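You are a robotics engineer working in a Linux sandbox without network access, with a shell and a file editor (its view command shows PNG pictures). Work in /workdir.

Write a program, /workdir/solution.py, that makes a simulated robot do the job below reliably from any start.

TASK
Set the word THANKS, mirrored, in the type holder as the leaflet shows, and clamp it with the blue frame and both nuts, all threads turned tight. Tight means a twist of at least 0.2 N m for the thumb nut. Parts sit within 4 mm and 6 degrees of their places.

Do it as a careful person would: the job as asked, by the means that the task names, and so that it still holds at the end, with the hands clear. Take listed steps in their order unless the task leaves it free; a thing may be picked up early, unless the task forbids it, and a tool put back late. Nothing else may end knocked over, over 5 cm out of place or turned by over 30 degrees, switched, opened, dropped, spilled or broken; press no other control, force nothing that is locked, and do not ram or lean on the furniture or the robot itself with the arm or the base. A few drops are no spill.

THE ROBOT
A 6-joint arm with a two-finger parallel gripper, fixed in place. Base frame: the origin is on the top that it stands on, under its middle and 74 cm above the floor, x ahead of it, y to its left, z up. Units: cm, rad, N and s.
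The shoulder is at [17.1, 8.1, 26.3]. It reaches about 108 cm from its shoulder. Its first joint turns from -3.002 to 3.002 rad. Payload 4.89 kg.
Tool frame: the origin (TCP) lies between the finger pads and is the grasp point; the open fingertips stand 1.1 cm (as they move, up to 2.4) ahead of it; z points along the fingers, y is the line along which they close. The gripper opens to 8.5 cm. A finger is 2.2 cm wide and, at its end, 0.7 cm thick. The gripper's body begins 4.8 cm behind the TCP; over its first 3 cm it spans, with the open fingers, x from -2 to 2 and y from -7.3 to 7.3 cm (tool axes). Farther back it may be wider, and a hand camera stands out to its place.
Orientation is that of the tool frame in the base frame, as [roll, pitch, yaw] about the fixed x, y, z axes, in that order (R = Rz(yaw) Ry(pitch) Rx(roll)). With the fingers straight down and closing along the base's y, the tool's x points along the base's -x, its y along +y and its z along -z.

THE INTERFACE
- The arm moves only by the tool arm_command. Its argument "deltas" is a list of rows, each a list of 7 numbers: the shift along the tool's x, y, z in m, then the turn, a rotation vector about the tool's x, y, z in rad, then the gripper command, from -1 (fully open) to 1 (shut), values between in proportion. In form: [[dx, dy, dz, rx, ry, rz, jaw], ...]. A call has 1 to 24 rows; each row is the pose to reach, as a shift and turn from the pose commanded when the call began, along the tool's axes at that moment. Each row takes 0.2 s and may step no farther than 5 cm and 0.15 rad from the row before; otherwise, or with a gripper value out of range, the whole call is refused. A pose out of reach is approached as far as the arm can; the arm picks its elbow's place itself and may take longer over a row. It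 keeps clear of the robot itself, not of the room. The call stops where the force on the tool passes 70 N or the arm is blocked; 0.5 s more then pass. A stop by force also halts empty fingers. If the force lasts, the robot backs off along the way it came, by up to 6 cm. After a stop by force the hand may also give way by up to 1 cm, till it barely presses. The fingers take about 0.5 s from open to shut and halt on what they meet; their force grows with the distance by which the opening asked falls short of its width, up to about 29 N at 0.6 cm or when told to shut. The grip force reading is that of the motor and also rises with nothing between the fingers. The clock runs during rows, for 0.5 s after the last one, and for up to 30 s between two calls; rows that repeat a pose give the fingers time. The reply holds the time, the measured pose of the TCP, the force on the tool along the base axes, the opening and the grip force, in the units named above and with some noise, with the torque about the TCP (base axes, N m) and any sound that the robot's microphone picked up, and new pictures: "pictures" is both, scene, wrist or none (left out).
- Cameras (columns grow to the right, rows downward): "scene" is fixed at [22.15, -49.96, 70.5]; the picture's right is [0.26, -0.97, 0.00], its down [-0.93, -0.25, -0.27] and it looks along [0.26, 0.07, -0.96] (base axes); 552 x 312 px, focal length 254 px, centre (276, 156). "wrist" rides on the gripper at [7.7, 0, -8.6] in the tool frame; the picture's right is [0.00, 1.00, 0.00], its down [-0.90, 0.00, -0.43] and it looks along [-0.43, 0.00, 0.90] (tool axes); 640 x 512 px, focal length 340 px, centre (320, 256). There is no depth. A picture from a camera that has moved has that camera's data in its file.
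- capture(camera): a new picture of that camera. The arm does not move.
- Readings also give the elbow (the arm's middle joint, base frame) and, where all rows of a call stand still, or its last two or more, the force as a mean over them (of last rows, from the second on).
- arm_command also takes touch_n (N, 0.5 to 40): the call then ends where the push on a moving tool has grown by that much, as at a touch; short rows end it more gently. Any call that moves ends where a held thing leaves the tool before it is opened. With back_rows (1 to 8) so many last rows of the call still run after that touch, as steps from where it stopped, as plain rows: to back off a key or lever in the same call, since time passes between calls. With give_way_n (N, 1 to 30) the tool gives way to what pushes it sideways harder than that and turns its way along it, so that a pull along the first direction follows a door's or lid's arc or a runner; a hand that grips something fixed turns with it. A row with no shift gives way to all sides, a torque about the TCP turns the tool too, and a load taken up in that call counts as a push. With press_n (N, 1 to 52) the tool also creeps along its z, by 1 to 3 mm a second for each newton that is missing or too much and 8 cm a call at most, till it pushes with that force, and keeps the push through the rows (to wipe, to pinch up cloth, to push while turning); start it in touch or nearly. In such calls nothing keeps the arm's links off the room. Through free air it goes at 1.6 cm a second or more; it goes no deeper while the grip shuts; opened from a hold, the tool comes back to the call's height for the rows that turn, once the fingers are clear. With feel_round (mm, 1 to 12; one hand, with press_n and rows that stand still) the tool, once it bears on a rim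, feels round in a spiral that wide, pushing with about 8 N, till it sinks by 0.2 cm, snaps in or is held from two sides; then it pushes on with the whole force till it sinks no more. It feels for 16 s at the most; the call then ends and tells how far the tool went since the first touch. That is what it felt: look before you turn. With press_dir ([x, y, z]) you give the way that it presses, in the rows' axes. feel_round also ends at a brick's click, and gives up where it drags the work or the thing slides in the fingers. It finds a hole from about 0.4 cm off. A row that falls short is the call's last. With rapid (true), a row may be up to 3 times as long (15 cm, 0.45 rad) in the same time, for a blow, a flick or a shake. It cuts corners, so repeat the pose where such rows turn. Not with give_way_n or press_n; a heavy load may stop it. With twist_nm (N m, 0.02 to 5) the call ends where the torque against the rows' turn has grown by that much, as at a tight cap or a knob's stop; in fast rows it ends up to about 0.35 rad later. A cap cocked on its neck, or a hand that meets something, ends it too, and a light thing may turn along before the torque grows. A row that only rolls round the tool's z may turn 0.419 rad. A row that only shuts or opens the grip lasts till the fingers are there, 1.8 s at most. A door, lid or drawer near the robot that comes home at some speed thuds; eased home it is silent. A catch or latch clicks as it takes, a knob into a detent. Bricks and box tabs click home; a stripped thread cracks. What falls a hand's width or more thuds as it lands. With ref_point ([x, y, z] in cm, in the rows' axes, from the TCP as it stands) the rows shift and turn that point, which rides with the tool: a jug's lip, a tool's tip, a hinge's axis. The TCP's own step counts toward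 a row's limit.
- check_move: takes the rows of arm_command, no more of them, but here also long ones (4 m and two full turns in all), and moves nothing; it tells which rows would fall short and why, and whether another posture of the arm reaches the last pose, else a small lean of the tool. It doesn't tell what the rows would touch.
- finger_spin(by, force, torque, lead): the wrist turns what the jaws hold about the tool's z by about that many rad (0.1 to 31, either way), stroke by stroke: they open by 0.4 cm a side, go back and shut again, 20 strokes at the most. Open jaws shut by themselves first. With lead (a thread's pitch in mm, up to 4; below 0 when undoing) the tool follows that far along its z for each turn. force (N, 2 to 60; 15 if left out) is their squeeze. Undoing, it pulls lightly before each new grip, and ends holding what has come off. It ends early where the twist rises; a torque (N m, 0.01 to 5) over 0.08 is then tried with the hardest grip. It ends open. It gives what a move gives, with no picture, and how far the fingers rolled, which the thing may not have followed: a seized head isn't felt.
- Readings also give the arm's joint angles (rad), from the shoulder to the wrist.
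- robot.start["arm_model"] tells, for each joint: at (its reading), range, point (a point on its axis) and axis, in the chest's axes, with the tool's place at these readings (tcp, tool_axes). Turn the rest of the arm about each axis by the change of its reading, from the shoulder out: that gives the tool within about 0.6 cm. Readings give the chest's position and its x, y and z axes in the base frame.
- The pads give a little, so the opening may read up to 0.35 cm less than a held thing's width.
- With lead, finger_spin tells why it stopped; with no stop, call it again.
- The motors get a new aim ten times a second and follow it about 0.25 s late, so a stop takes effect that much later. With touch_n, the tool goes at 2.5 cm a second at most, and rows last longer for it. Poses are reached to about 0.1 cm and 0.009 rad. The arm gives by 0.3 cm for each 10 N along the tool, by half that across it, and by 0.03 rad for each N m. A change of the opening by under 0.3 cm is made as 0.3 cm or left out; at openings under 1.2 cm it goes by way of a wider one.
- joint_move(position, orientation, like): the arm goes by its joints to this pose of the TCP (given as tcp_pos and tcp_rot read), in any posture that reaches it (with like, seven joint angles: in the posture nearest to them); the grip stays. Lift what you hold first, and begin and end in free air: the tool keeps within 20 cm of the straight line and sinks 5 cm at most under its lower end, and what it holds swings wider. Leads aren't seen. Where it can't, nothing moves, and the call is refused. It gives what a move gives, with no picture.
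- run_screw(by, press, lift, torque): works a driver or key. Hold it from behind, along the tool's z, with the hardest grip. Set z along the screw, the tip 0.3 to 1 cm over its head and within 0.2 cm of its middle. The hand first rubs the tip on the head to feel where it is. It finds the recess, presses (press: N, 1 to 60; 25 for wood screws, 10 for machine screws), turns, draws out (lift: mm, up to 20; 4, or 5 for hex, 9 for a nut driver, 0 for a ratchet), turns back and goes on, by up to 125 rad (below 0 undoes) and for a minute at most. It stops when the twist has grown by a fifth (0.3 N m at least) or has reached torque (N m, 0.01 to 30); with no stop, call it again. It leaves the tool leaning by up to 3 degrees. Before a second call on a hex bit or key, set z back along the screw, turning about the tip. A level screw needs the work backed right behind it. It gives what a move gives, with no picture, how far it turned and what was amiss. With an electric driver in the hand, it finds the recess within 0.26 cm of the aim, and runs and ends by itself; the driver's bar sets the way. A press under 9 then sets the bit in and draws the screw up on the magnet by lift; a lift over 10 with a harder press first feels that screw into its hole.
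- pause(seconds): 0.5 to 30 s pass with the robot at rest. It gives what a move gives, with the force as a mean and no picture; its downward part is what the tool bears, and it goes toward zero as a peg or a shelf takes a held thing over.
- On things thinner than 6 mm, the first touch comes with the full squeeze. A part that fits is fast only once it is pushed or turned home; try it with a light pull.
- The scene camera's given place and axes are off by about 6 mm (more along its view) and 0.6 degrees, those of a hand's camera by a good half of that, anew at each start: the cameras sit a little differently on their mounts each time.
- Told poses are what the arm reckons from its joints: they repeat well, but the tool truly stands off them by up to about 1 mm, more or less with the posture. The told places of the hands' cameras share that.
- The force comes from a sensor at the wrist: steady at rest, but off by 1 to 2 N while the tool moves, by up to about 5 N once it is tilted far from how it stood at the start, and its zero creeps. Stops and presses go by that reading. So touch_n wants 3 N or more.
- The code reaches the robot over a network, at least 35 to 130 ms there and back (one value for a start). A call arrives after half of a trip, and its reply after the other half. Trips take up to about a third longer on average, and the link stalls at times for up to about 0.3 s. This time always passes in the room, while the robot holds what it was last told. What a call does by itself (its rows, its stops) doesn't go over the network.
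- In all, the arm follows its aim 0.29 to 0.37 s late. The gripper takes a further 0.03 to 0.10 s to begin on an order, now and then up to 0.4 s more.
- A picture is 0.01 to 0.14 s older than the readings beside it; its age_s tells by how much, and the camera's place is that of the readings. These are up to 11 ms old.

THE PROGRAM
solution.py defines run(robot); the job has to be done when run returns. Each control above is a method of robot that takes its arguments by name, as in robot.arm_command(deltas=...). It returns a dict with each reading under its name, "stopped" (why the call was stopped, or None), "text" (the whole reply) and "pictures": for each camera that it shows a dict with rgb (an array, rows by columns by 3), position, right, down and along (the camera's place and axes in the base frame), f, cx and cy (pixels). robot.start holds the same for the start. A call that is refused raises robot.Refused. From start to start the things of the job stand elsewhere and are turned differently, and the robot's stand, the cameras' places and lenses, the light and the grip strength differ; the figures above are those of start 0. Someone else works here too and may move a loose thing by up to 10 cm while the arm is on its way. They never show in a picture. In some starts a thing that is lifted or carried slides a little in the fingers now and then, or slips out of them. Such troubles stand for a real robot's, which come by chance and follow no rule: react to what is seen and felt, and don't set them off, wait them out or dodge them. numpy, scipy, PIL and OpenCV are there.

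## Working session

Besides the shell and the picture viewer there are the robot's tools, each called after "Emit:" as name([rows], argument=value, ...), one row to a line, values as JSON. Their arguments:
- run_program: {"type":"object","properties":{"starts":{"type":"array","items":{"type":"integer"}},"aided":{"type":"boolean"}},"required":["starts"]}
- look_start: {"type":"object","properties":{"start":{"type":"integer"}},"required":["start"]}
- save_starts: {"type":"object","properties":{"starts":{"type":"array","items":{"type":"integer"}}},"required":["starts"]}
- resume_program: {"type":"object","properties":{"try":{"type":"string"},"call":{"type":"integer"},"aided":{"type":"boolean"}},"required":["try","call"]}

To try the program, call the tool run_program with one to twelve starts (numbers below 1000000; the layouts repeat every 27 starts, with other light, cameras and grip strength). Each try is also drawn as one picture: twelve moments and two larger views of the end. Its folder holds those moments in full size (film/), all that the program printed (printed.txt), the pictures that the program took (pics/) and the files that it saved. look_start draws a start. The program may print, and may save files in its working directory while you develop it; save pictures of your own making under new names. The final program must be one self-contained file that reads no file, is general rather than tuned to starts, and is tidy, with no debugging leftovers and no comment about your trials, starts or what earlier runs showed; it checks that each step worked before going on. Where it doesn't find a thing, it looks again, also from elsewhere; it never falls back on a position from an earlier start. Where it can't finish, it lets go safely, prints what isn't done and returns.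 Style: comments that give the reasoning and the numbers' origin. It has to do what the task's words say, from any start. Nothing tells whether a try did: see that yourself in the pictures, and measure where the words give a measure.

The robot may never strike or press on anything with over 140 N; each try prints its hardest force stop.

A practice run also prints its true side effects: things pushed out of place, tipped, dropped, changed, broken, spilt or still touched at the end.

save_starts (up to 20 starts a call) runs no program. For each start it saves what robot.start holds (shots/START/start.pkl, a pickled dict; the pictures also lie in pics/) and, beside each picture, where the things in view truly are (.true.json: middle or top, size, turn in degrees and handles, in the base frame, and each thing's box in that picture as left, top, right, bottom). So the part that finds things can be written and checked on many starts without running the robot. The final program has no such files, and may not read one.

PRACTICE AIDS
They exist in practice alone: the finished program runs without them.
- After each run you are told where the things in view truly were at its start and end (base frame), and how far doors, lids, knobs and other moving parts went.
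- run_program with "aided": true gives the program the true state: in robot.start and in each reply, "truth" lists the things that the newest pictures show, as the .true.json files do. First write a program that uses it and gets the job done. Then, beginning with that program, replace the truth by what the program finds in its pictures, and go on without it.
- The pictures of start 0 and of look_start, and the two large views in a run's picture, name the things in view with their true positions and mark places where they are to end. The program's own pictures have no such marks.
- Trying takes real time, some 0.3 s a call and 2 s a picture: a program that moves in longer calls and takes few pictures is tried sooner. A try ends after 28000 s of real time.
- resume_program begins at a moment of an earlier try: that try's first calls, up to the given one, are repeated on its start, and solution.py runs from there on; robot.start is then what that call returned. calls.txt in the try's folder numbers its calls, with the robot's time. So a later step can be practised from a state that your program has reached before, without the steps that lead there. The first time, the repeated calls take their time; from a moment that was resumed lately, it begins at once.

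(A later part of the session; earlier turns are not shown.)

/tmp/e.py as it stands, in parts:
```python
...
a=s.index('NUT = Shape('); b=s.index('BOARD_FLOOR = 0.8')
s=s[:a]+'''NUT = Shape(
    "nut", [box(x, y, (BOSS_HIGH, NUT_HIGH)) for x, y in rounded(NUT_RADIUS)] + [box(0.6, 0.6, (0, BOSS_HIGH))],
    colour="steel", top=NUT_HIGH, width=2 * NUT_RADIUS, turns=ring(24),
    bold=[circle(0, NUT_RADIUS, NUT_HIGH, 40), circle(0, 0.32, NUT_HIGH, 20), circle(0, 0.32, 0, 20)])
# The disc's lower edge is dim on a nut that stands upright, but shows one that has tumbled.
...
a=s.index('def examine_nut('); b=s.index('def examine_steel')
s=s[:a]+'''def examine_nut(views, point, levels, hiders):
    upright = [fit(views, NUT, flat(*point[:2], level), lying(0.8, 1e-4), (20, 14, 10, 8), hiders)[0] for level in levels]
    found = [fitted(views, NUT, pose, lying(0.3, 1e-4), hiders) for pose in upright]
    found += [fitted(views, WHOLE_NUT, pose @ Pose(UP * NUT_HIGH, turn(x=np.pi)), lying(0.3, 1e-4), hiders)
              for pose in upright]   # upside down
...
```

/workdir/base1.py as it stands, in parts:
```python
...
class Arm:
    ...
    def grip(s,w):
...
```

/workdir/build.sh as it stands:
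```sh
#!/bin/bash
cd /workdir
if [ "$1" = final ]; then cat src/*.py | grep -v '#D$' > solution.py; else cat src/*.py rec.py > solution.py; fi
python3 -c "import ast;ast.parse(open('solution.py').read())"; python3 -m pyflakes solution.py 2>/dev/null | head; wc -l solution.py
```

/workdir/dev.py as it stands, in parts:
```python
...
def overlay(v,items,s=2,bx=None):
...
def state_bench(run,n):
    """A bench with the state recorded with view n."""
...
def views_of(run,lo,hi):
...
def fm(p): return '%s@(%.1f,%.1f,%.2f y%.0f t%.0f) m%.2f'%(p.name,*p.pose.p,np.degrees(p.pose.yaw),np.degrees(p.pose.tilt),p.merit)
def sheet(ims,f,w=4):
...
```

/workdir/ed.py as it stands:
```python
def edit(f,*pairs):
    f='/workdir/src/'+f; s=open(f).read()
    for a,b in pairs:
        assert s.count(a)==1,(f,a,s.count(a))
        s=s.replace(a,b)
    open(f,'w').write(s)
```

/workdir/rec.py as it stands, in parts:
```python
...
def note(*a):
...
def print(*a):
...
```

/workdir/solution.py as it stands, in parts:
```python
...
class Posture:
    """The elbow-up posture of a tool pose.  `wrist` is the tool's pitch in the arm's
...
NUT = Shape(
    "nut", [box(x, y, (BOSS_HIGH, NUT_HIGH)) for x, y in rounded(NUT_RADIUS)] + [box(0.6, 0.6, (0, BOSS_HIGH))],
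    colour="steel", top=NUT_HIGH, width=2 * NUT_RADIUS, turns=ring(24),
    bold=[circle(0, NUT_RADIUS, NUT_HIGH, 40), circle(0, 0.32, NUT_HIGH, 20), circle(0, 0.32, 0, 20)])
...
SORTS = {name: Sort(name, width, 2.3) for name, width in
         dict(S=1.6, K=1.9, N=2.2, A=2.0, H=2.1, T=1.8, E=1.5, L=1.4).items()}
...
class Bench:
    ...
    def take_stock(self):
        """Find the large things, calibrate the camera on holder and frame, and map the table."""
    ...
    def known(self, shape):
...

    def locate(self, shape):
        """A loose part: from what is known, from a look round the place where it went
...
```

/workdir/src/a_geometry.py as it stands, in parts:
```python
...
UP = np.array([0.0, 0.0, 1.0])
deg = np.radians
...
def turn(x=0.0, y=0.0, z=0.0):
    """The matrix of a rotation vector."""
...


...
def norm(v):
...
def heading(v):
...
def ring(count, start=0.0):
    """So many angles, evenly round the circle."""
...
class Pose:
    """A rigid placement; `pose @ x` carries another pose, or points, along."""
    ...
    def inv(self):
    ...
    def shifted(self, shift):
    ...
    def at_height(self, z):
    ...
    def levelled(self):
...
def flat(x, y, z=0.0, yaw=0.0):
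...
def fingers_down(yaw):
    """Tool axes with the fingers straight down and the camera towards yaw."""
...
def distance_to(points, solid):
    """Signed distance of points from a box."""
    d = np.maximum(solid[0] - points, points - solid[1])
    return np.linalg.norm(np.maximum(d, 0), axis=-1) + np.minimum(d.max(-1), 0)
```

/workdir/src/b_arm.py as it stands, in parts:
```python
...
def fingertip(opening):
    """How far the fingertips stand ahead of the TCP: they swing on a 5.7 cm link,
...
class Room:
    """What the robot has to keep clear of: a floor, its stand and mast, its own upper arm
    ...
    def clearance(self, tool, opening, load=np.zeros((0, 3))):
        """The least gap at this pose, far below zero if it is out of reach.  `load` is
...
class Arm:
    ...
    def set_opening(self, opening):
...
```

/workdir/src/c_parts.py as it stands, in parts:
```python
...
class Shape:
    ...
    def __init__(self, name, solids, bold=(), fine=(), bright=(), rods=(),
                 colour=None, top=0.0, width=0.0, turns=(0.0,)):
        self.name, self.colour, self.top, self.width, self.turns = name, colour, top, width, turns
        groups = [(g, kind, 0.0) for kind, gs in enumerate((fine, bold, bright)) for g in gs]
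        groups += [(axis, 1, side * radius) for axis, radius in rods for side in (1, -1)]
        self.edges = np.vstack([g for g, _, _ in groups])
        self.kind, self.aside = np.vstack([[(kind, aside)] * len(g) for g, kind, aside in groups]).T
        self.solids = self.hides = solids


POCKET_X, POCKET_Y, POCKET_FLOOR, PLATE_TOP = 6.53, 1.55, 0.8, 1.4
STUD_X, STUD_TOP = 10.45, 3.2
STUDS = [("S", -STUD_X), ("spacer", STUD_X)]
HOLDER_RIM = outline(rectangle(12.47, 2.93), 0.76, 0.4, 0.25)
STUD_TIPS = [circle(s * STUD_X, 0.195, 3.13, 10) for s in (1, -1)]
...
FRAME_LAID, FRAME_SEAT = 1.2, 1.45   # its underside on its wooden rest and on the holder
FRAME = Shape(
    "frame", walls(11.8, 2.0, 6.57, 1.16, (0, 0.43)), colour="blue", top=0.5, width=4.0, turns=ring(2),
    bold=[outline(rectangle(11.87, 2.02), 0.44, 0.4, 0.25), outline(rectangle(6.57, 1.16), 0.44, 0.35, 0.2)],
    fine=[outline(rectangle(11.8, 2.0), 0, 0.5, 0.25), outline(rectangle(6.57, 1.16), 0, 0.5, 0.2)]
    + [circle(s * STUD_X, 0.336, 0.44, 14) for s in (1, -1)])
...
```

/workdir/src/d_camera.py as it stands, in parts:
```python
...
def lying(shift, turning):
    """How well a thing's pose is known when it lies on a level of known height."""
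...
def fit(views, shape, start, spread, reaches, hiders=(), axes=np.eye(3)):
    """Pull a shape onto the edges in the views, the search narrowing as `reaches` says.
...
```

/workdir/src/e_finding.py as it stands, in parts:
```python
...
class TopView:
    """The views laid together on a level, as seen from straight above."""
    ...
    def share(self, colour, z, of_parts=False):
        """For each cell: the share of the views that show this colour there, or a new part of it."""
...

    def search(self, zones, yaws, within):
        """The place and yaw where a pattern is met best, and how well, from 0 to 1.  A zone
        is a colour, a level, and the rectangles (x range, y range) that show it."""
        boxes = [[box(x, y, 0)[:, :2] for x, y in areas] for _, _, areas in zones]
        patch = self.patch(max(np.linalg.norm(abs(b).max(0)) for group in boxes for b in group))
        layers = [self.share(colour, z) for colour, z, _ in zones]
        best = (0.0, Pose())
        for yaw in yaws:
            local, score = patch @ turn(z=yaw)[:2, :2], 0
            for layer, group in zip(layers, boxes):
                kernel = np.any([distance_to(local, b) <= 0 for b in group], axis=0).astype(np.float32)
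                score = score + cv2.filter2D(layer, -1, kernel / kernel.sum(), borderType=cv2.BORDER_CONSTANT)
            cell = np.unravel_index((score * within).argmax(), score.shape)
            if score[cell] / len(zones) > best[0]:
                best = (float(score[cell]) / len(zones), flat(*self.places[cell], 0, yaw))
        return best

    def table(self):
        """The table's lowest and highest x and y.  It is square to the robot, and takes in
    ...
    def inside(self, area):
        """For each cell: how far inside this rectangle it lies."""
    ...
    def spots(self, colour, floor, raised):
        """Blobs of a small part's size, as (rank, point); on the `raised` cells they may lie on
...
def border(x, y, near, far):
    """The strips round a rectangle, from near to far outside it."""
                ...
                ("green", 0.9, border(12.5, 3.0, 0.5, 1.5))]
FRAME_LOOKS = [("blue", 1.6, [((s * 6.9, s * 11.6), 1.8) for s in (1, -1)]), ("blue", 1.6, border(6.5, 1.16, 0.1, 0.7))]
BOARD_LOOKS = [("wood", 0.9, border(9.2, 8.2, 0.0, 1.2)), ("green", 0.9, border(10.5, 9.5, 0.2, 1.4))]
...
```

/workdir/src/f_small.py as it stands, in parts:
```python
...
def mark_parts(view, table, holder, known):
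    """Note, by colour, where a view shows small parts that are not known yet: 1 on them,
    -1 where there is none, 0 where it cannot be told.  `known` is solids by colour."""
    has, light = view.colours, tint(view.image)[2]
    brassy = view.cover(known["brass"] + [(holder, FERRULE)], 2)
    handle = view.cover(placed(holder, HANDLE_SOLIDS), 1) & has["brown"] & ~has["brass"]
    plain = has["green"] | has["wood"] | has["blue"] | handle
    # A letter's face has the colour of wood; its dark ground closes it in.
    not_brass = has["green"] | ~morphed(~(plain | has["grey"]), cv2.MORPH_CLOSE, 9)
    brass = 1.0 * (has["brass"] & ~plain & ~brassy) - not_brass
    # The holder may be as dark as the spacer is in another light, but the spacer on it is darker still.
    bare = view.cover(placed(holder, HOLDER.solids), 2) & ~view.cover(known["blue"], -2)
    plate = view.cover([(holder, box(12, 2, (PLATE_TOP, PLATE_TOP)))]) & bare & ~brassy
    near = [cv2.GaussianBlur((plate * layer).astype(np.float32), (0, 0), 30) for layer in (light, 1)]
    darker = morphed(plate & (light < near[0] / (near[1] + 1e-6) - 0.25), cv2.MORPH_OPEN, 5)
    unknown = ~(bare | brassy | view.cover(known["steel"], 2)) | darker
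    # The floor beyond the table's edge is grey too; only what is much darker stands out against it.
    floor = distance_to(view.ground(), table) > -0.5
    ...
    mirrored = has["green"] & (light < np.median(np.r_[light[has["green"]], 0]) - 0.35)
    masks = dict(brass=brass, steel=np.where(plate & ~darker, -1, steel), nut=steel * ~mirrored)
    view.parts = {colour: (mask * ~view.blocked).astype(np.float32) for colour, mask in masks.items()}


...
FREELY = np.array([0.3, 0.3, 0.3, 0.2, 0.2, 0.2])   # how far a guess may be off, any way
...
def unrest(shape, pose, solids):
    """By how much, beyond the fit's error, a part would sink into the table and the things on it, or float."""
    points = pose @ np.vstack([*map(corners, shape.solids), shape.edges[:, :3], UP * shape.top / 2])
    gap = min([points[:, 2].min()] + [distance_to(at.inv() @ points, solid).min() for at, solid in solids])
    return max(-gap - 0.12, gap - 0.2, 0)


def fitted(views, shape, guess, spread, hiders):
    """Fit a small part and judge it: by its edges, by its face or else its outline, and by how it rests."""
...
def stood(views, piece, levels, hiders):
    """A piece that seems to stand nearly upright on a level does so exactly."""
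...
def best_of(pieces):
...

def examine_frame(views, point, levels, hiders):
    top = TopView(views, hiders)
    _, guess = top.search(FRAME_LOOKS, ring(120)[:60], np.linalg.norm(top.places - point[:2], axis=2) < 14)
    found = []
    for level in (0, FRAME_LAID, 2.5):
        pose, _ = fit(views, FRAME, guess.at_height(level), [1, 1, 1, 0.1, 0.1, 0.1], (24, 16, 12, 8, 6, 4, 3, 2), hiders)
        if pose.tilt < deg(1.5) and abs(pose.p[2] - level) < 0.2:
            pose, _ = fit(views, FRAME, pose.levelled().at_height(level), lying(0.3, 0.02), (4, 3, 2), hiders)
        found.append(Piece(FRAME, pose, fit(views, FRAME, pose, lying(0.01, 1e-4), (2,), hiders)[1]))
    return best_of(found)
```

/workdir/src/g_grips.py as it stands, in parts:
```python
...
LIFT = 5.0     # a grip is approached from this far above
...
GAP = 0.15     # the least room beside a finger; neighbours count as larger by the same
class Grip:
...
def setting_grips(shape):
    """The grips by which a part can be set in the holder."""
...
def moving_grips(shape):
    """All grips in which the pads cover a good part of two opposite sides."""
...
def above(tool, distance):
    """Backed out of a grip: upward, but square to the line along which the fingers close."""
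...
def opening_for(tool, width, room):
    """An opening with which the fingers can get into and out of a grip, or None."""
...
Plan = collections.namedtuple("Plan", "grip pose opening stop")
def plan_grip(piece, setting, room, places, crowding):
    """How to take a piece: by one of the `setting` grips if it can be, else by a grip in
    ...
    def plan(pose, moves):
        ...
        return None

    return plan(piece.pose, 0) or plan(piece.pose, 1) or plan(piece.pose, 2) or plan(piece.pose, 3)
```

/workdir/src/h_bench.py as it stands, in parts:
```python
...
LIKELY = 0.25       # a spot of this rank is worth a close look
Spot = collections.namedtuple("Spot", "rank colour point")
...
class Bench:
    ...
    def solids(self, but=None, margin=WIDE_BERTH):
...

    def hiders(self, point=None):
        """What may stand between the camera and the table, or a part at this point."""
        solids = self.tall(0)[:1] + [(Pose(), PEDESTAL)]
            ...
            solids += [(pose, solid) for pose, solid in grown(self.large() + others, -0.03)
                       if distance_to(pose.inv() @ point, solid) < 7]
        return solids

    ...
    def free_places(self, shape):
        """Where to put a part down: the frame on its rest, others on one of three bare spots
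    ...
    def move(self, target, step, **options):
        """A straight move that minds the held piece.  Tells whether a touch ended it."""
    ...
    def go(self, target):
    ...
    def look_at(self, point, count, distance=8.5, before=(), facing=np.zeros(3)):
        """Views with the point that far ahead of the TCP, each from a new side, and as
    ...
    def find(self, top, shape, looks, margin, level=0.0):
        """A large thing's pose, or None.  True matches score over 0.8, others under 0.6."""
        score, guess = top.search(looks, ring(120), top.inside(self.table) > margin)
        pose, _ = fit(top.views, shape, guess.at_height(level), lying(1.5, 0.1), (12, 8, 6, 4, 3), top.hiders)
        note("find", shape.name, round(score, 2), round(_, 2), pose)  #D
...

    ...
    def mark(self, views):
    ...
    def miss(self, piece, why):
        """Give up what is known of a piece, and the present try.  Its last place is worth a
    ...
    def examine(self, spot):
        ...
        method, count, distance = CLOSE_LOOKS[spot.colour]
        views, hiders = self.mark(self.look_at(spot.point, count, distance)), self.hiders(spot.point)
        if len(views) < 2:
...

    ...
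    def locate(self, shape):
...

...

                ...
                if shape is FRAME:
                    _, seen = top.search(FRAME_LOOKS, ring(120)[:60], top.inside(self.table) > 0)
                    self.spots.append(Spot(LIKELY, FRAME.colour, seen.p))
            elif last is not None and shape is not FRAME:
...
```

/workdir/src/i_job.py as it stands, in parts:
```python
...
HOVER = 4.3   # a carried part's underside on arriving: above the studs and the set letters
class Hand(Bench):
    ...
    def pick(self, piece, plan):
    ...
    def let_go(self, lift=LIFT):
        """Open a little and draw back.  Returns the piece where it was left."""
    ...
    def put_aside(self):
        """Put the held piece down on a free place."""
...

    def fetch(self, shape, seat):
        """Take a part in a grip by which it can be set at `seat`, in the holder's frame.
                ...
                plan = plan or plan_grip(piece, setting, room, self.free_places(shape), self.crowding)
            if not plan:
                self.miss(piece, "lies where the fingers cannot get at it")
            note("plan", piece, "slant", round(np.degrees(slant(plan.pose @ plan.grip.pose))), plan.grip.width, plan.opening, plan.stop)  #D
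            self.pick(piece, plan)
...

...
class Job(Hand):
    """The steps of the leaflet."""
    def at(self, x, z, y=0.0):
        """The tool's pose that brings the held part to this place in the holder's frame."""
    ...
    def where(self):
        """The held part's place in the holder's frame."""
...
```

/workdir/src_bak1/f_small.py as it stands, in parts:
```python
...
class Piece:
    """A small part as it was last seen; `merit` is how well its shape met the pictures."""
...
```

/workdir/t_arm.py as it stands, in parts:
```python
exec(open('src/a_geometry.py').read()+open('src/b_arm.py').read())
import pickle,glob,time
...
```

```bash
cd /workdir; python3 - <<'E'
exec(open('ed.py').read())
edit('e_finding.py',
('''    def search(self, zones, yaws, within):
        """The place and yaw where a pattern is met best, and how well, from 0 to 1.  A zone
        is a colour, a level, and the rectangles (x range, y range) that show it."""''',
'''    def search(self, zones, within, level=0.0):
        """How well a pattern is met at best, from 0 to 1, and at what pose on the level.  A
        zone is a colour, a height, and the rectangles (x range, y range) that show it."""'''),
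('layers = [self.share(colour, z) for colour, z, _ in zones]','layers = [self.share(colour, level + z) for colour, z, _ in zones]'),
('        for yaw in yaws:\n','        for yaw in ring(120):\n'),
('flat(*self.places[cell], 0, yaw))','flat(*self.places[cell], level, yaw))'),
('''FRAME_LOOKS = [("blue", 1.6, [((s * 6.9, s * 11.6), 1.8) for s in (1, -1)]), ("blue", 1.6, border(6.5, 1.16, 0.1, 0.7))]''',
'''FRAME_LOOKS = [("blue", 0.4, [((s * 6.9, s * 11.6), 1.8) for s in (1, -1)]),
               ("blue", 0.4, border(6.5, 1.16, 0.1, 0.7))]'''))
edit('f_small.py',
('''    top = TopView(views, hiders)
    _, guess = top.search(FRAME_LOOKS, ring(120)[:60], np.linalg.norm(top.places - point[:2], axis=2) < 14)
    found = []
    for level in (0, FRAME_LAID, 2.5):
        pose, _ = fit(views, FRAME, guess.at_height(level), [1, 1, 1, 0.1, 0.1, 0.1], (24, 16, 12, 8, 6, 4, 3, 2), hiders)
        if pose.tilt < deg(1.5) and abs(pose.p[2] - level) < 0.2:
            pose, _ = fit(views, FRAME, pose.levelled().at_height(level), lying(0.3, 0.02), (4, 3, 2), hiders)
        found.append(Piece(FRAME, pose, fit(views, FRAME, pose, lying(0.01, 1e-4), (2,), hiders)[1]))
    return best_of(found)''',
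'''    """The frame lies on the table or on its rest, or at a slant on whatever it fell on."""
    top, found = TopView(views, (), point[0] + np.array([-28, 28]), point[1] + np.array([-28, 28])), []
    for level in (0, FRAME_LAID, 2.3, 3.4):
        _, guess = top.search(FRAME_LOOKS, np.linalg.norm(top.places - point[:2], axis=2) < 14, level)
        for reaches in ((24, 16, 12, 8, 6, 4, 3, 2), (10, 8, 6, 4, 3, 2)):
            pose, met = fit(views, FRAME, guess, [1, 1, 1, 0.1, 0.1, 0.1], reaches, hiders)
            if pose.tilt < deg(1.5) and abs(pose.p[2] - level) < 0.2 and level <= FRAME_LAID:
                pose, met = fit(views, FRAME, pose.levelled().at_height(level), lying(0.3, 0.02), (4, 3, 2), hiders)
            found.append(Piece(FRAME, pose, met))
    return best_of(found)'''))
edit('h_bench.py',
('top.search(looks, ring(120), top.inside(self.table) > margin)','top.search(looks, top.inside(self.table) > margin, level)'),
('fit(top.views, shape, guess.at_height(level), lying(1.5, 0.1)','fit(top.views, shape, guess, lying(1.5, 0.1)'),
('top.search(FRAME_LOOKS, ring(120)[:60], top.inside(self.table) > 0)','top.search(FRAME_LOOKS, top.inside(self.table) > 0, FRAME_LAID)'),
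('''                    self.spots.append(Spot(LIKELY, FRAME.colour, seen.p))''','''                    self.spots.append(Spot(1.0, FRAME.colour, seen.p))'''))
E
cat > tmp/e6.py <<'E'
from dev import *
import re
for run in sorted(glob.glob('runs/024_*')+glob.glob('runs/025_*')):
    L=[l.split() for l in open(run+'/notes.txt')]
    for i,l in enumerate(L):
        if l[1:3]==['examined','blue']:
            n=int(l[0]); V=views_of(run,int(L[i-1][0])+1,n); p=np.array([float(x) for x in re.findall(r'[-\d.]+',l[4])[:2]]+[1.5])
            b=state_bench(run,int(V[0].name[-8:-4])); t=time.time(); r=examine_frame(V[:3],p+[2,-2,0],[],b.hiders(p)); t=time.time()-t
            s=f'{run} {n} {len(V)} {" ".join(l[4:])} -> {fm(r)} {t:.1f}s'
            if r.merit>0.64:
                b.spots=[]; pl=plan_grip(r,setting_grips(FRAME),Room(b.solids(r)),b.free_places(FRAME),b.crowding)
                s+=' plan '+str(pl and (pl.grip.width,(pl.grip.pose@[0,0,fingertip(pl.grip.width)]).round(2),pl.opening,bool(pl.stop)))
            print(s,flush=True)
E
python3 tmp/e6.py
```

```text
runs/024_start15 707 3 frame@(33.5,-52.5,3.30 y86 t2) m0.87 -> frame@(33.5,-52.5,3.30 y86 t2) m0.87 2.5s plan (4.0, array([2.4 , 0.  , 0.05]), 5.7, False)
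runs/024_start20 579 5 frame@(35.7,-55.4,-0.47 y102 t3) m0.38 -> frame@(36.1,-55.3,0.04 y105 t1) m0.89 2.4s plan (0.86, array([ 0.  , -1.59,  0.2 ]), 2.56, True)
runs/024_start20 604 5 frame@(35.6,-55.5,-0.47 y102 t3) m0.39 -> frame@(36.1,-55.3,0.02 y105 t1) m0.87 2.4s plan (0.86, array([ 0.  , -1.59,  0.2 ]), 2.56, True)
runs/024_start20 625 3 frame@(36.1,-55.3,0.04 y105 t1) m0.89 -> frame@(36.1,-55.3,0.04 y105 t1) m0.89 2.5s plan (0.86, array([ 0.  , -1.59,  0.2 ]), 2.56, True)
runs/024_start20 641 3 frame@(36.1,-55.4,0.00 y105 t0) m0.84 -> frame@(36.1,-55.4,0.00 y105 t1) m0.85 2.4s plan (0.86, array([ 0.  , -1.59,  0.2 ]), 2.56, True)
runs/024_start20 651 5 frame@(35.6,-55.5,0.19 y101 t8) m0.33 -> frame@(36.1,-55.4,0.01 y105 t1) m0.88 2.4s plan (0.86, array([ 0.  , -1.59,  0.2 ]), 2.56, True)
runs/024_start20 677 5 frame@(35.6,-55.5,-0.47 y102 t4) m0.37 -> frame@(36.1,-55.3,0.01 y105 t1) m0.90 2.6s plan (0.86, array([ 0.  , -1.59,  0.2 ]), 2.56, True)
runs/024_start20 702 5 frame@(35.6,-55.5,-0.47 y102 t3) m0.38 -> frame@(36.1,-55.3,-0.02 y105 t0) m0.91 2.6s plan (0.86, array([ 0.  , -1.59,  0.2 ]), 2.56, True)
runs/024_start25 856 3 frame@(33.9,-48.7,1.87 y4 t13) m0.91 -> frame@(33.9,-48.7,1.87 y4 t13) m0.91 2.6s plan (4.0, array([2.4 , 0.  , 0.05]), 5.7, False)
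runs/024_start25 1025 3 frame@(33.3,-57.9,0.92 y-2 t27) m0.87 -> frame@(33.3,-57.9,0.92 y-2 t27) m0.87 2.4s plan None
runs/024_start25 1044 3 frame@(33.3,-57.9,0.83 y-2 t27) m0.87 -> frame@(33.3,-57.9,0.83 y-2 t27) m0.86 2.5s plan None
runs/024_start25 1050 3 frame@(33.3,-57.9,0.85 y178 t27) m0.86 -> frame@(33.3,-57.9,0.85 y-2 t27) m0.85 2.4s plan None
runs/024_start25 1056 3 frame@(33.3,-57.9,0.85 y-2 t26) m0.78 -> frame@(33.3,-57.9,0.85 y-2 t26) m0.77 2.4s plan None
runs/024_start25 1062 3 frame@(33.3,-57.9,0.86 y178 t27) m0.86 -> frame@(33.3,-57.9,0.86 y-2 t27) m0.86 2.4s plan None
runs/024_start25 1068 3 frame@(33.3,-57.9,0.87 y-2 t27) m0.83 -> frame@(33.3,-57.9,0.87 y-2 t27) m0.83 2.4s plan None
runs/024_start25 1074 3 frame@(33.3,-57.9,0.90 y178 t27) m0.85 -> frame@(33.3,-57.9,0.90 y-2 t27) m0.85 2.4s plan None
runs/024_start7 1032 3 frame@(36.6,-33.2,1.22 y162 t0) m0.91 -> frame@(36.6,-33.2,1.22 y162 t0) m0.91 2.2s plan (4.0, array([2.4 , 0.  , 0.05]), 5.7, False)
runs/024_start7 1061 5 frame@(37.5,-55.0,2.36 y3 t32) m0.67 -> frame@(37.5,-55.0,2.35 y3 t32) m0.68 2.4s plan (4.0, array([2.4 , 0.  , 0.05]), 5.7, False)
runs/024_start7 1127 3 frame@(37.8,-49.9,2.06 y169 t10) m0.93 -> frame@(37.8,-49.9,2.06 y169 t10) m0.93 2.4s plan (4.0, array([2.4 , 0.  , 0.05]), 5.7, False)
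runs/025_start100 399 5 frame@(23.9,-52.1,2.54 y2 t33) m0.60 -> frame@(23.4,-52.6,0.67 y-0 t8) m0.62 2.4s
runs/025_start100 425 5 frame@(24.0,-52.0,2.57 y2 t34) m0.62 -> frame@(24.0,-52.0,2.48 y2 t34) m0.64 2.4s plan (4.0, array([-5. ,  0. ,  0.2]), 5.7, True)
runs/025_start100 451 5 frame@(24.0,-52.1,2.50 y2 t33) m0.67 -> frame@(24.0,-52.1,2.51 y2 t34) m0.63 2.3s
```

```bash
cd /workdir; cat > tmp/e7.py <<'E'
from dev import *
ims=[]
for run,lo,hi,p in (('025_start100',388,399,(24,-52,1.5)),('024_start25',1018,1025,(33.3,-57.9,1.5))):
    V=views_of(run,lo,hi); b=state_bench(run,int(V[0].name[-8:-4])); p=np.array(p); r=examine_frame(V,p,[],b.hiders(p)); print(len(V),fm(r),(b.holder.inv()@r.pose).p,(b.holder.inv()@r.pose).R[:,2])
    for v in V[:3]: ims.append(overlay(v,[(FRAME,r.pose)],1,(100,0,540,400)))
sheet(ims,'tmp/a.png',3)
E
python3 tmp/e7.py; sed -n '/laying the frame/,/by the S/p' runs/025_start100/notes.txt | cut -c1-150
```

```text
5 frame@(23.9,-52.1,2.54 y2 t33) m0.61 [0.05789445 0.30059778 2.53841364] [-0.01349123  0.54773114  0.83654563]
3 frame@(33.3,-57.9,0.92 y-2 t27) m0.87 [ 0.09132704 -3.12427223  0.92882669] [ 3.29520816e-04 -4.49324708e-01  8.93368456e-01]
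369 STEP laying the frame on 628.1
369 plan frame@(34.4,-35.3,1.20 y17 t0) m1.00 slant 0 4.0 5.7 None
373 hover frame 0.77 0.79 [-0.06 0.03 -0.00 -0.00 -0.00 0.05]
380 gripped False 4.0 4.0
385 held frame 0.74 [0.58 0.00 -0.46 0.16 -3.75 -0.16]
385 holder 0.75 [0.04 0.02 0.04]
386 STOPPED stopped in row 1: the held thing left the tool; the commanded pose is now the measured one [21.72, -51.76, 6.99] 0.0
388 PRINT Trying again: the frame slipped out of the fingers.
399 examined blue 1.0 frame@(23.9,-52.1,2.54 y2 t33) m0.60
413 find leaflet 0.98 [0.57]
413 find holder 0.7 [0.67]
413 find board 0.93 [0.72, 0.49]
425 examined blue 1.0 frame@(24.0,-52.0,2.57 y2 t34) m0.62
439 find leaflet 0.98 [0.5]
439 find holder 0.71 [0.68]
439 find board 0.94 [0.85, 0.67]
451 examined blue 1.0 frame@(24.0,-52.1,2.50 y2 t33) m0.67
451 plan frame@(24.0,-52.1,2.50 y2 t33) m0.67 slant 33 4.0 5.7 None
454 hover frame 0.69 0.63 [-0.03 0.04 -0.03 -0.00 -0.03 -0.04]
461 gripped False 4.04 4.0
468 held frame 0.71 [0.02 0.02 0.09 -0.71 -0.72 -0.30]
468 holder 0.86 [-0.05 0.13 0.06]
474 held frame 0.71 [-0.04 0.01 0.10 1.11 0.29 -0.14]
474 holder 0.72 [-0.01 -0.10 0.01]
485 lowered [-0.02 0.03 0.06] [0.1, -0.5, 0.4]
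488 holder 0.81 [0.01 0.01 -0.04]
488 left frame 0.84 [0.05 0.00 -0.00 0.00 0.00 0.02]
488 STEP screwing on the nut by the S 876.4
```

View /workdir/tmp/a.png

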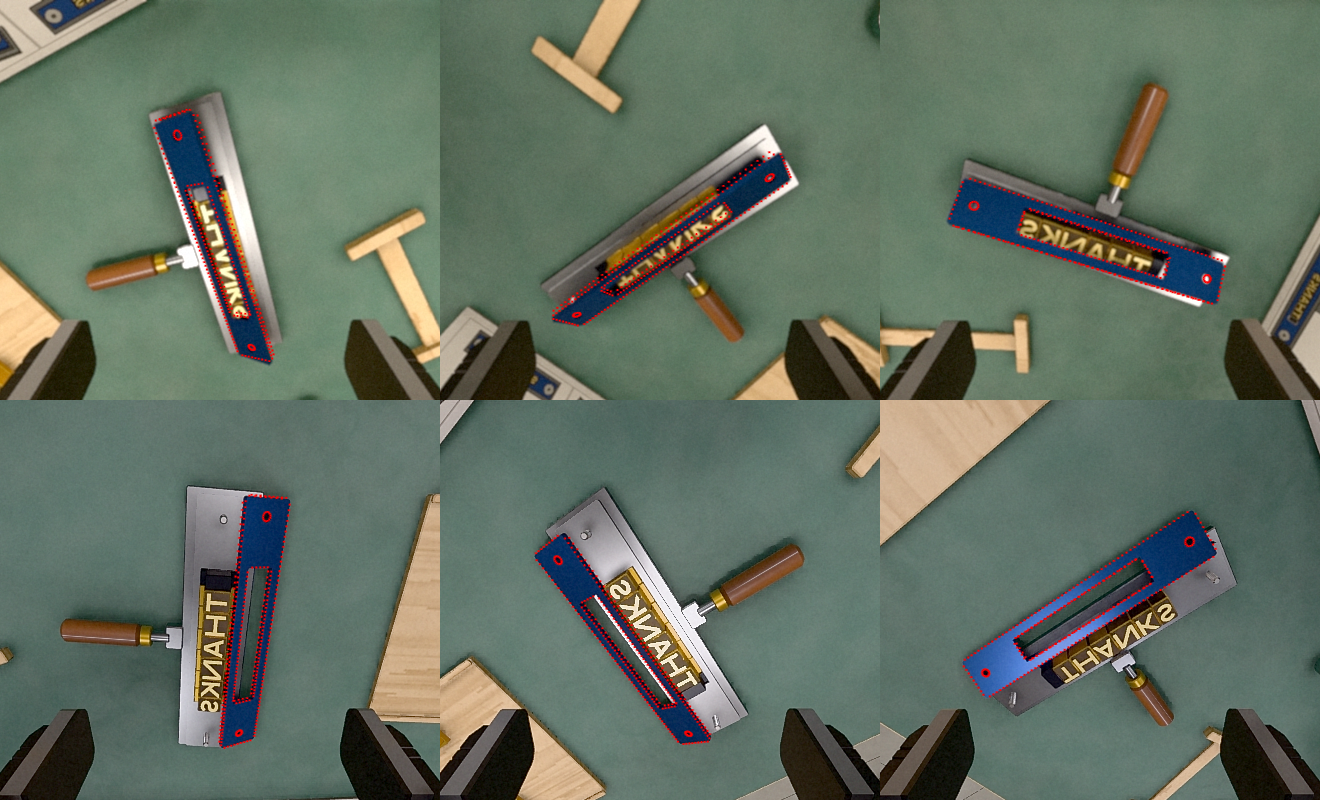

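```bash
cd /workdir; python3 - <<'E'
exec(open('ed.py').read())
edit('c_parts.py',
('''        self.solids = self.hides = solids
''','''        self.solids = self.hides = solids

    @property
    def points(self):
        """Points all over the part and in its midst."""
        return np.vstack([*map(corners, self.solids), np.mean(self.solids, axis=1), self.edges[:, :3]])
'''))
edit('a_geometry.py',
('''    return np.linalg.norm(np.maximum(d, 0), axis=-1) + np.minimum(d.max(-1), 0)
''','''    return np.linalg.norm(np.maximum(d, 0), axis=-1) + np.minimum(d.max(-1), 0)


def gap_between(points, solids):
    return min((distance_to(pose.inv() @ points, solid).min() for pose, solid in solids), default=np.inf)
'''))
edit('f_small.py',
('''    points = pose @ np.vstack([*map(corners, shape.solids), shape.edges[:, :3], UP * shape.top / 2])
    gap = min([points[:, 2].min()] + [distance_to(at.inv() @ points, solid).min() for at, solid in solids])
''','''    points = pose @ shape.points
    gap = min(points[:, 2].min(), gap_between(points, solids))
'''),
('''    masks = dict(brass=brass, steel=np.where(plate & ~darker, -1, steel), nut=steel * ~mirrored)
''','''    masks = dict(brass=brass, steel=np.where(plate & ~darker, -1, steel), nut=steel * ~mirrored,
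                 blue=2.0 * has["blue"] - 1)
'''),
('''def examine_frame(views, point, levels, hiders):
    """The frame lies on the table or on its rest, or at a slant on whatever it fell on."""
    top, found = TopView(views, (), point[0] + np.array([-28, 28]), point[1] + np.array([-28, 28])), []
    for level in (0, FRAME_LAID, 2.3, 3.4):
        _, guess = top.search(FRAME_LOOKS, np.linalg.norm(top.places - point[:2], axis=2) < 14, level)
        for reaches in ((24, 16, 12, 8, 6, 4, 3, 2), (10, 8, 6, 4, 3, 2)):
            pose, met = fit(views, FRAME, guess, [1, 1, 1, 0.1, 0.1, 0.1], reaches, hiders)
            if pose.tilt < deg(1.5) and abs(pose.p[2] - level) < 0.2 and level <= FRAME_LAID:
                pose, met = fit(views, FRAME, pose.levelled().at_height(level), lying(0.3, 0.02), (4, 3, 2), hiders)
            found.append(Piece(FRAME, pose, met))
    return best_of(found)''',
'''def examine_frame(views, point, levels, hiders):
    """The frame lies on the table or on its rest, or at a slant on whatever it fell on."""
    top, found = TopView(views, (), *np.add.outer(point[:2], [-28, 28])), []
    for level in (0, FRAME_LAID, 2.3, 3.4):
        _, guess = top.search(FRAME_LOOKS, np.linalg.norm(top.places - point[:2], axis=2) < 14, level)
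        for roll, reaches in itertools.product((0, 0.5, -0.5), ((24, 16, 12, 8), (10, 8))):
            pose, _ = fit(views, FRAME, guess @ Pose(R=turn(x=roll)), [1, 1, 1, 0.1, 0.1, 0.1], reaches, hiders)
            found.append(fitted(views, FRAME, pose, FREELY, hiders))
    return best_of(found + [stood(views, best_of(found), levels + [FRAME_LAID], hiders)])'''))
edit('g_grips.py',
('''    return plan(piece.pose, 0) or plan(piece.pose, 1) or plan(piece.pose, 2) or plan(piece.pose, 3)
''','''    return plan(piece.pose, 0) or plan(piece.pose, 1) or plan(piece.pose, 2) or plan(piece.pose, 3)


def plan_push(piece, others, table):
    """Start and end of a level stroke with which the shut fingers shove a piece about 2 cm
    away from the `others` and not off the table.  None if there is no way."""
    points, room, itself = piece.pose @ piece.shape.points, Room(others), Room(piece.solids)

    def freed(way):
        return gap_between(points + way, others) + gap_between(points + 2 * way, others)

    for way in sorted((turn(z=a)[:, 0] for a in ring(16, piece.pose.yaw)), key=freed, reverse=True)[:6]:
        if freed(way) < 0 or distance_to((piece.centre + 2 * way)[:2], table) > -2:
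            continue
        for z, back, side in itertools.product(np.arange(0.2, 3.3, 0.3), np.arange(0, 3.3, 0.2), (1, -1)):
            start = Pose(piece.centre - back * way, fingers_down(heading(way) + side * np.pi / 2))
            start = start.at_height(z + fingertip(0))
            down = [above(start, d) for d in (0, 0.4, 0.8, 1.4, 2.2, LIFT)]
            stroke = [start.shifted(way * d) for d in np.arange(0.4, 2.9, 0.4)]
            if (all(itself.clearance(tool, 0) > GAP for tool in down)
                    and any(itself.clearance(tool, 0) < 0 for tool in stroke[:3])
                    and all(room.clearance(tool, 0) > GAP for tool in down + stroke)):
                return start, stroke[-1]
    return None
'''))
edit('h_bench.py',
('''    def hiders(self, point=None):
        """What may stand between the camera and the table, or a part at this point."""''',
'''    def hiders(self, point=None, within=7):
        """What may stand between the camera and the table, or near a part at this point."""'''),
('if distance_to(pose.inv() @ point, solid) < 7]','if distance_to(pose.inv() @ point, solid) < within]'),
('self.mark(self.look_at(spot.point, count, distance)), self.hiders(spot.point)','self.mark(self.look_at(spot.point, count, distance)), self.hiders(spot.point, distance)'))
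edit('i_job.py',
('''            if not plan:
                self.miss(piece''','''            if not plan:
                self.push_free(piece)
                self.miss(piece'''),
('''"lies where the fingers cannot get at it"''','''"lay where the fingers could not grip it"'''),
('''    def fetch(self, shape, seat):''','''    def push_free(self, piece):
        """Shove a piece out of a corner, or off what it leans on."""
        stroke = plan_push(piece, self.solids(piece), self.table)
        note("push", piece, *(stroke or ()))  #D
        if stroke:
            self.arm.set_opening(0)
            self.go(above(stroke[0], LIFT))
            if not self.move(stroke[0], 0.6, touch_n=5):
                self.move(stroke[1], 0.3, touch_n=6)
            self.move(above(self.arm.tool, LIFT), 1.2)

    def fetch(self, shape, seat):'''))
E
sed -i 's/b=state_bench(run,int(V\[0\].name\[-8:-4\])); t=time.time(); r=examine_frame(V\[:3\],p+\[2,-2,0\],\[\],b.hiders(p))/b=state_bench(run,int(V[0].name[-8:-4])); b.mark(V); t=time.time(); r=examine_frame(V[:3],p+[2,-2,0],[0,0.8],b.hiders(p,20))/' tmp/e6.py
cat >> tmp/e6.py <<'E'
            if r.merit>0.64 and not pl:
                t=time.time(); st=plan_push(r,b.solids(r),b.table); print('   push',st and [(b.holder.inv()@q).p.round(2) for q in st],time.time()-t)
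E
python3 tmp/e6.py
```

```text
runs/024_start15 707 3 frame@(33.5,-52.5,3.30 y86 t2) m0.87 -> frame@(33.5,-52.5,3.30 y86 t3) m0.86 4.8s plan (4.0, array([2.4 , 0.  , 0.05]), 5.7, False)
runs/024_start20 579 5 frame@(35.7,-55.4,-0.47 y102 t3) m0.38 -> frame@(36.1,-55.3,0.00 y105 t0) m0.80 5.0s plan (0.86, array([ 0.  , -1.59,  0.2 ]), 2.56, True)
runs/024_start20 604 5 frame@(35.6,-55.5,-0.47 y102 t3) m0.39 -> frame@(36.1,-55.3,0.02 y105 t0) m0.79 4.9s plan (0.86, array([ 0.  , -1.59,  0.2 ]), 2.56, True)
runs/024_start20 625 3 frame@(36.1,-55.3,0.04 y105 t1) m0.89 -> frame@(36.1,-55.3,0.04 y105 t1) m0.85 4.9s plan (0.86, array([ 0.  , -1.59,  0.2 ]), 2.56, True)
runs/024_start20 641 3 frame@(36.1,-55.4,0.00 y105 t0) m0.84 -> frame@(36.1,-55.4,0.00 y105 t1) m0.81 4.8s plan (0.86, array([ 0.  , -1.59,  0.2 ]), 2.56, True)
runs/024_start20 651 5 frame@(35.6,-55.5,0.19 y101 t8) m0.33 -> frame@(36.1,-55.4,0.01 y105 t1) m0.86 4.8s plan (0.86, array([ 0.  , -1.59,  0.2 ]), 2.56, True)
runs/024_start20 677 5 frame@(35.6,-55.5,-0.47 y102 t4) m0.37 -> frame@(36.1,-55.3,0.01 y105 t0) m0.78 4.8s plan (0.86, array([ 0.  , -1.59,  0.2 ]), 2.56, True)
runs/024_start20 702 5 frame@(35.6,-55.5,-0.47 y102 t3) m0.38 -> frame@(36.1,-55.3,-0.02 y105 t0) m0.82 4.8s plan (0.86, array([ 0.  , -1.59,  0.2 ]), 2.56, True)
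runs/024_start25 856 3 frame@(33.9,-48.7,1.87 y4 t13) m0.91 -> frame@(33.9,-48.7,1.87 y4 t13) m0.86 4.9s plan (4.0, array([2.4 , 0.  , 0.05]), 5.7, False)
runs/024_start25 1025 3 frame@(33.3,-57.9,0.92 y-2 t27) m0.87 -> frame@(33.3,-57.9,0.94 y-2 t28) m0.88 4.9s plan None
   push None 1.8682622909545898
runs/024_start25 1044 3 frame@(33.3,-57.9,0.83 y-2 t27) m0.87 -> frame@(33.3,-57.9,0.83 y-2 t27) m0.88 4.9s plan None
   push None 1.9904043674468994
runs/024_start25 1050 3 frame@(33.3,-57.9,0.85 y178 t27) m0.86 -> frame@(33.3,-57.9,0.87 y-2 t27) m0.88 4.8s plan None
   push None 1.8897895812988281
runs/024_start25 1056 3 frame@(33.3,-57.9,0.85 y-2 t26) m0.78 -> frame@(33.3,-57.9,0.89 y-2 t28) m0.86 4.8s plan None
   push None 1.833601713180542
runs/024_start25 1062 3 frame@(33.3,-57.9,0.86 y178 t27) m0.86 -> frame@(33.3,-57.9,0.87 y-2 t27) m0.88 4.8s plan None
   push None 1.860417366027832
runs/024_start25 1068 3 frame@(33.3,-57.9,0.87 y-2 t27) m0.83 -> frame@(33.3,-57.9,0.89 y-2 t27) m0.86 4.8s plan None
   push None 1.7739977836608887
runs/024_start25 1074 3 frame@(33.3,-57.9,0.90 y178 t27) m0.85 -> frame@(33.3,-57.9,0.91 y-2 t27) m0.88 4.9s plan None
   push None 1.7933170795440674
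runs/024_start7 1032 3 frame@(36.6,-33.2,1.22 y162 t0) m0.91 -> frame@(36.6,-33.2,1.22 y162 t0) m0.88 4.3s plan (4.0, array([2.4 , 0.  , 0.05]), 5.7, False)
runs/024_start7 1061 5 frame@(37.5,-55.0,2.36 y3 t32) m0.67 -> frame@(37.5,-55.0,2.36 y3 t32) m0.69 4.7s plan (4.0, array([2.4 , 0.  , 0.05]), 5.7, False)
runs/024_start7 1127 3 frame@(37.8,-49.9,2.06 y169 t10) m0.93 -> frame@(37.8,-49.9,2.06 y169 t10) m0.88 4.7s plan (4.0, array([2.4 , 0.  , 0.05]), 5.7, False)
runs/025_start100 399 5 frame@(23.9,-52.1,2.54 y2 t33) m0.60 -> frame@(24.0,-52.0,2.57 y2 t34) m0.64 4.4s
runs/025_start100 425 5 frame@(24.0,-52.0,2.57 y2 t34) m0.62 -> frame@(24.0,-52.0,2.48 y2 t34) m0.65 4.3s plan (4.0, array([-5. ,  0. ,  0.2]), 5.7, True)
runs/025_start100 451 5 frame@(24.0,-52.1,2.50 y2 t33) m0.67 -> frame@(24.0,-52.1,2.76 y2 t39) m0.67 4.4s plan (4.0, array([2.4, 0. , 0.2]), 5.7, False)
```

```bash
cd /workdir; python3 - <<'E'
exec(open('ed.py').read())
s=open('src/g_grips.py').read(); a=s.index('def plan_push')
s=s[:a]+'''def plan_drag(piece, others, table):
    """Where the shut fingers can bear on top of a piece, and a level shift that takes it away
    from the `others` and not off the table.  None if there is no such place."""
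    points, room, itself = piece.pose @ piece.shape.points, Room(others), Room(piece.solids)
    shifts = [turn(z=a) @ [2.5, 0, 0] for a in ring(16, piece.pose.yaw)]
    shift = max(shifts, key=lambda shift: sum(gap_between(points + t * shift, others) for t in (0.3, 1))
                - 9 * (distance_to((piece.centre + shift)[:2], table) > -2))
    middles = piece.pose @ np.mean(piece.shape.solids, axis=1)
    for middle in sorted(middles, key=lambda middle: norm(middle - piece.centre - shift)):
        for yaw, ahead in itertools.product(ring(4, heading(shift) + np.pi / 2), (0, 0.15, 0.3)):
            tool = Pose(middle + ahead * shift + UP * fingertip(0), fingers_down(yaw))
            tool = next((above(tool, d) for d in np.arange(3, 0, -0.1) if itself.clearance(above(tool, d), 0) < 0), tool)
            if all(room.clearance(above(tool, d).shifted(t * shift), 0) > 0 for d in (0, LIFT) for t in (0, 0.5, 1)):
                return tool, shift
    return None
'''
open('src/g_grips.py','w').write(s)
s=open('src/i_job.py').read(); a=s.index('    def push_free'); b=s.index('    def fetch')
s=s[:a]+'''    def drag_free(self, piece):
        """Draw a piece out of a corner, or off what it leans on, under the fingertips."""
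        plan = plan_drag(piece, self.solids(piece), self.table)
        note("drag", piece, *(plan or ()))  #D
        if plan:
            tool, shift = plan
            self.arm.set_opening(0)
            self.go(above(tool, LIFT))
            if self.move(above(tool, -0.4), 0.3, touch_n=4):
                self.move(self.arm.tool.shifted(shift), 0.25, press_n=5)
            self.move(above(self.arm.tool, LIFT), 1.2)

'''+s[b:]
s=s.replace('self.push_free(','self.drag_free(')
open('src/i_job.py','w').write(s)
E
cat > exp_drag.py <<'E'

# ---- practice only: drop things by the holder and drag them free
def _run(robot):
    job=Job(robot); job.take_stock(); lot=np.random.default_rng(int(abs(job.holder.p[0]*1000)))
    for shape,(x,y,z) in ((FRAME,(0,-3.0,1.9)),(SORTS['K'],(2.6,4.4,1.2)),(SORTS['A'],(-3,-4.0,1.4)),(NUT,(-2.4,4.3,1.0))):
        try:
            job.fetch(shape,Pose([0,0,1.5])); job.go(job.at(x,HOVER+1,y)); job.move(job.at(x,z+0.8,y),0.5,touch_n=4)
            p=job.let_go()
            try: job.miss(p,'x')
            except Mishap: pass
            for _ in range(2):
                p=job.locate(shape); note('X BEFORE',p,(job.holder.inv()@p.centre))
                job.drag_free(p); note('X force',job.arm.reply['force'])
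                try: job.miss(p,'x')
                except Mishap: pass
                p=job.locate(shape); note('X AFTER',p,(job.holder.inv()@p.centre)); break
            if shape is FRAME:
                p=job.known(FRAME); pl=plan_grip(p,[],Room(job.solids(p)),job.free_places(FRAME),job.crowding)
                g=[g for g in moving_grips(FRAME) if g.width<1]
                _mg=globals()['moving_grips']; globals()['moving_grips']=lambda s:g
                pl=plan_grip(p,[],Room(job.solids(p)),job.free_places(FRAME),job.crowding); globals()['moving_grips']=_mg
                g=[q for q in g if opening_for(p.pose@q.pose,q.width,Room(job.solids(p)))]; g=min(g,key=lambda q:q.cost+abs(Posture(p.pose@q.pose).wrist[2])*.01)
                job.pick(p,Plan(g,p.pose,2.5,None)); job.put_aside(); note('X BAR',job.locate(FRAME))
        except Trouble as e:
            note('X TROUBLE',e)
            if job.held: job.put_aside()
E
./build.sh; cat exp_drag.py >> solution.py
```

```text
2038 solution.py
```

Emit:
run_program(starts=[25,20,9], aided=true)

```text
start 25: the program crashed; ended at 137 s after 59 calls; force stops 0; side effects: none; picture: runs/026_start25/film.png
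truly, at the start (base frame, cm): type holder middle [33.2, -49.5, 1.6], turned -2.0 degrees; brass letter s middle [43.9, -66.0, 1.3], turned -76.0 degrees; brass letter k middle [20.9, -68.2, 1.3], turned -86.0 degrees; brass letter n middle [49.5, -65.3, 1.3], turned 18.0 degrees; brass letter a middle [29.7, -71.1, 2.1], turned -105.0 degrees; brass letter h middle [32.7, -91.9, 1.3], turned -40.0 degrees; brass letter t middle [52.8, -87.5, 1.3], turned 9.0 degrees; steel spacer middle [36.4, -63.9, 1.1], turned -44.0 degrees; clamp frame middle [36.5, -29.3, 1.5], turned -159.0 degrees; thumb nut middle [35.8, -17.9, 0.7], turned -26.0 degrees; thumb nut middle [15.4, -35.8, 0.7], turned -126.0 degrees; frame rest middle [36.5, -29.3, 0.6], turned -159.0 degrees; nesting box lid middle [31.5, -1.0, 0.7], turned 92.0 degrees
truly, at the end (base frame, cm): type holder middle [33.2, -49.5, 1.6], turned -2.0 degrees; brass letter s middle [43.9, -66.0, 1.3], turned -76.0 degrees; brass letter k middle [20.9, -68.2, 1.3], turned -86.0 degrees; brass letter n middle [49.5, -65.3, 1.3], turned 18.0 degrees; brass letter a middle [29.7, -71.1, 2.1], turned -105.0 degrees; brass letter h middle [32.7, -91.9, 1.3], turned -40.0 degrees; steel spacer middle [36.4, -63.9, 1.1], turned -44.0 degrees; clamp frame middle [34.1, -59.4, 0.7], turned 179.0 degrees; thumb nut middle [35.8, -17.9, 0.7], turned -26.0 degrees; thumb nut middle [15.4, -35.8, 0.7], turned -126.0 degrees; brass letter l middle [29.1, -80.5, 2.1], turned 90.0 degrees; type board middle [35.5, -80.5, 0.6], turned 90.0 degrees; brass letter e middle [41.9, -80.5, 2.1], turned 90.0 degrees; leaflet middle [2.3, -61.5, 13.3], turned 96.0 degrees; frame rest middle [36.5, -29.3, 0.6], turned -159.0 degrees
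Traceback (most recent call last):
  File "solution.py", line 2036, in run
    try: _run(_R[0])
         ~~~~^^^^^^^
  File "solution.py", line 2060, in _run
    g=[q for q in g if opening_for(p.pose@q.pose,q.width,Room(job.solids(p)))]; g=min(g,key=lambda q:q.cost+abs(Posture(p.pose@q.pose).wrist[2])*.01)
                                                                                  ~~~^^^^^^^^^^^^^^^^^^^^^^^^^^^^^^^^^^^^^^^^^^^^^^^^^^^^^^^^^^^^^^^^
ValueError: min() iterable argument is empty

start 20: the program ran to its end; ended at 912 s after 348 calls; force stops 0; side effects: none; picture: runs/026_start20/film.png
truly, at the start (base frame, cm): type holder middle [26.9, -63.5, 1.6], turned 103.0 degrees; brass letter s middle [36.8, -86.4, 2.1], turned -162.0 degrees; brass letter k middle [30.4, -87.4, 2.1], turned 20.0 degrees; brass letter n middle [44.6, -74.1, 1.3], turned 24.0 degrees; brass letter a middle [49.7, -80.1, 1.3], turned -93.0 degrees; brass letter h middle [49.6, -92.4, 1.3], turned 79.0 degrees; brass letter t middle [50.2, -61.1, 1.3], turned 46.0 degrees; steel spacer middle [41.4, -83.6, 1.9], turned -128.0 degrees; clamp frame middle [40.6, -40.3, 1.5], turned 159.0 degrees; thumb nut middle [42.1, -28.5, 0.7], turned 15.0 degrees; thumb nut middle [47.9, -67.0, 0.7], turned 141.0 degrees; leaflet middle [0.0, -57.7, 13.3], turned 88.0 degrees; frame rest middle [40.6, -40.3, 0.6], turned 159.0 degrees
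truly, at the end (base frame, cm): type holder middle [26.9, -63.5, 1.6], turned 103.0 degrees; brass letter s middle [36.8, -86.4, 2.1], turned -162.0 degrees; brass letter k middle [24.8, -61.2, 1.3], turned 98.0 degrees; brass letter n middle [44.6, -74.1, 1.3], turned 24.0 degrees; brass letter a middle [38.9, -63.8, 1.3], turned 107.0 degrees; brass letter h middle [49.6, -92.4, 1.3], turned 79.0 degrees; brass letter t middle [50.2, -61.1, 1.3], turned 46.0 degrees; steel spacer middle [41.4, -83.6, 1.9], turned -128.0 degrees; clamp frame middle [40.6, -40.4, 1.5], turned 159.0 degrees; thumb nut middle [28.4, -65.7, 0.7], turned -145.0 degrees; thumb nut middle [47.9, -67.0, 0.7], turned 141.0 degrees; brass letter l middle [28.3, -91.8, 2.1], turned 94.0 degrees; type board middle [34.7, -91.4, 0.6], turned 94.0 degrees; brass letter e middle [41.0, -91.0, 2.1], turned 94.0 degrees; leaflet middle [0.0, -57.7, 13.3], turned 88.0 degrees; frame rest middle [40.6, -40.3, 0.6], turned 159.0 degrees

start 9: the program ran to its end; ended at 458 s after 215 calls; force stops 0; side effects: none; picture: runs/026_start9/film.png
truly, at the start (base frame, cm): type holder middle [22.9, -53.2, 1.6], turned 101.0 degrees; brass letter s middle [28.2, -91.5, 1.6], turned -18.0 degrees; brass letter k middle [37.3, -62.0, 1.3], turned -142.0 degrees; brass letter n middle [41.6, -93.5, 1.3], turned -78.0 degrees; brass letter a middle [46.6, -80.9, 1.3], turned 164.0 degrees; brass letter h middle [37.1, -91.7, 1.3], turned -172.0 degrees; brass letter t middle [45.9, -59.4, 1.3], turned -85.0 degrees; steel spacer middle [15.1, -76.3, 1.1], turned -68.0 degrees; clamp frame middle [31.5, -30.5, 1.5], turned -156.0 degrees; thumb nut middle [40.5, -50.3, 0.7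], turned -39.0 degrees; thumb nut middle [47.1, -53.1, 0.7], turned -176.0 degrees; frame rest middle [31.5, -30.5, 0.6], turned -156.0 degrees; nesting box lid middle [26.5, -1.0, 0.7], turned 92.0 degrees
truly, at the end (base frame, cm): type holder middle [22.9, -53.2, 1.6], turned 101.0 degrees; brass letter s middle [28.2, -91.5, 1.6], turned -18.0 degrees; brass letter k middle [23.4, -50.5, 1.7], turned 109.0 degrees; brass letter n middle [41.6, -93.5, 1.3], turned -78.0 degrees; brass letter a middle [34.0, -55.5, 1.8], turned 101.0 degrees; brass letter h middle [37.1, -91.7, 1.3], turned -172.0 degrees; brass letter t middle [45.9, -59.4, 1.3], turned -85.0 degrees; steel spacer middle [15.1, -76.3, 1.1], turned -68.0 degrees; clamp frame middle [31.1, -51.6, 1.2], turned -79.0 degrees; thumb nut middle [36.0, -44.8, 0.7], turned -29.0 degrees; thumb nut middle [47.1, -53.1, 0.7], turned -176.0 degrees; frame rest middle [31.5, -30.5, 0.6], turned -156.0 degrees; brass letter e middle [36.9, -80.5, 2.1], turned 90.0 degrees; type board middle [30.5, -80.5, 0.6], turned 90.0 degrees; brass letter l middle [24.1, -80.5, 2.1], turned 90.0 degrees; leaflet middle [-2.8, -46.8, 13.3], turned 99.0 degrees
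```

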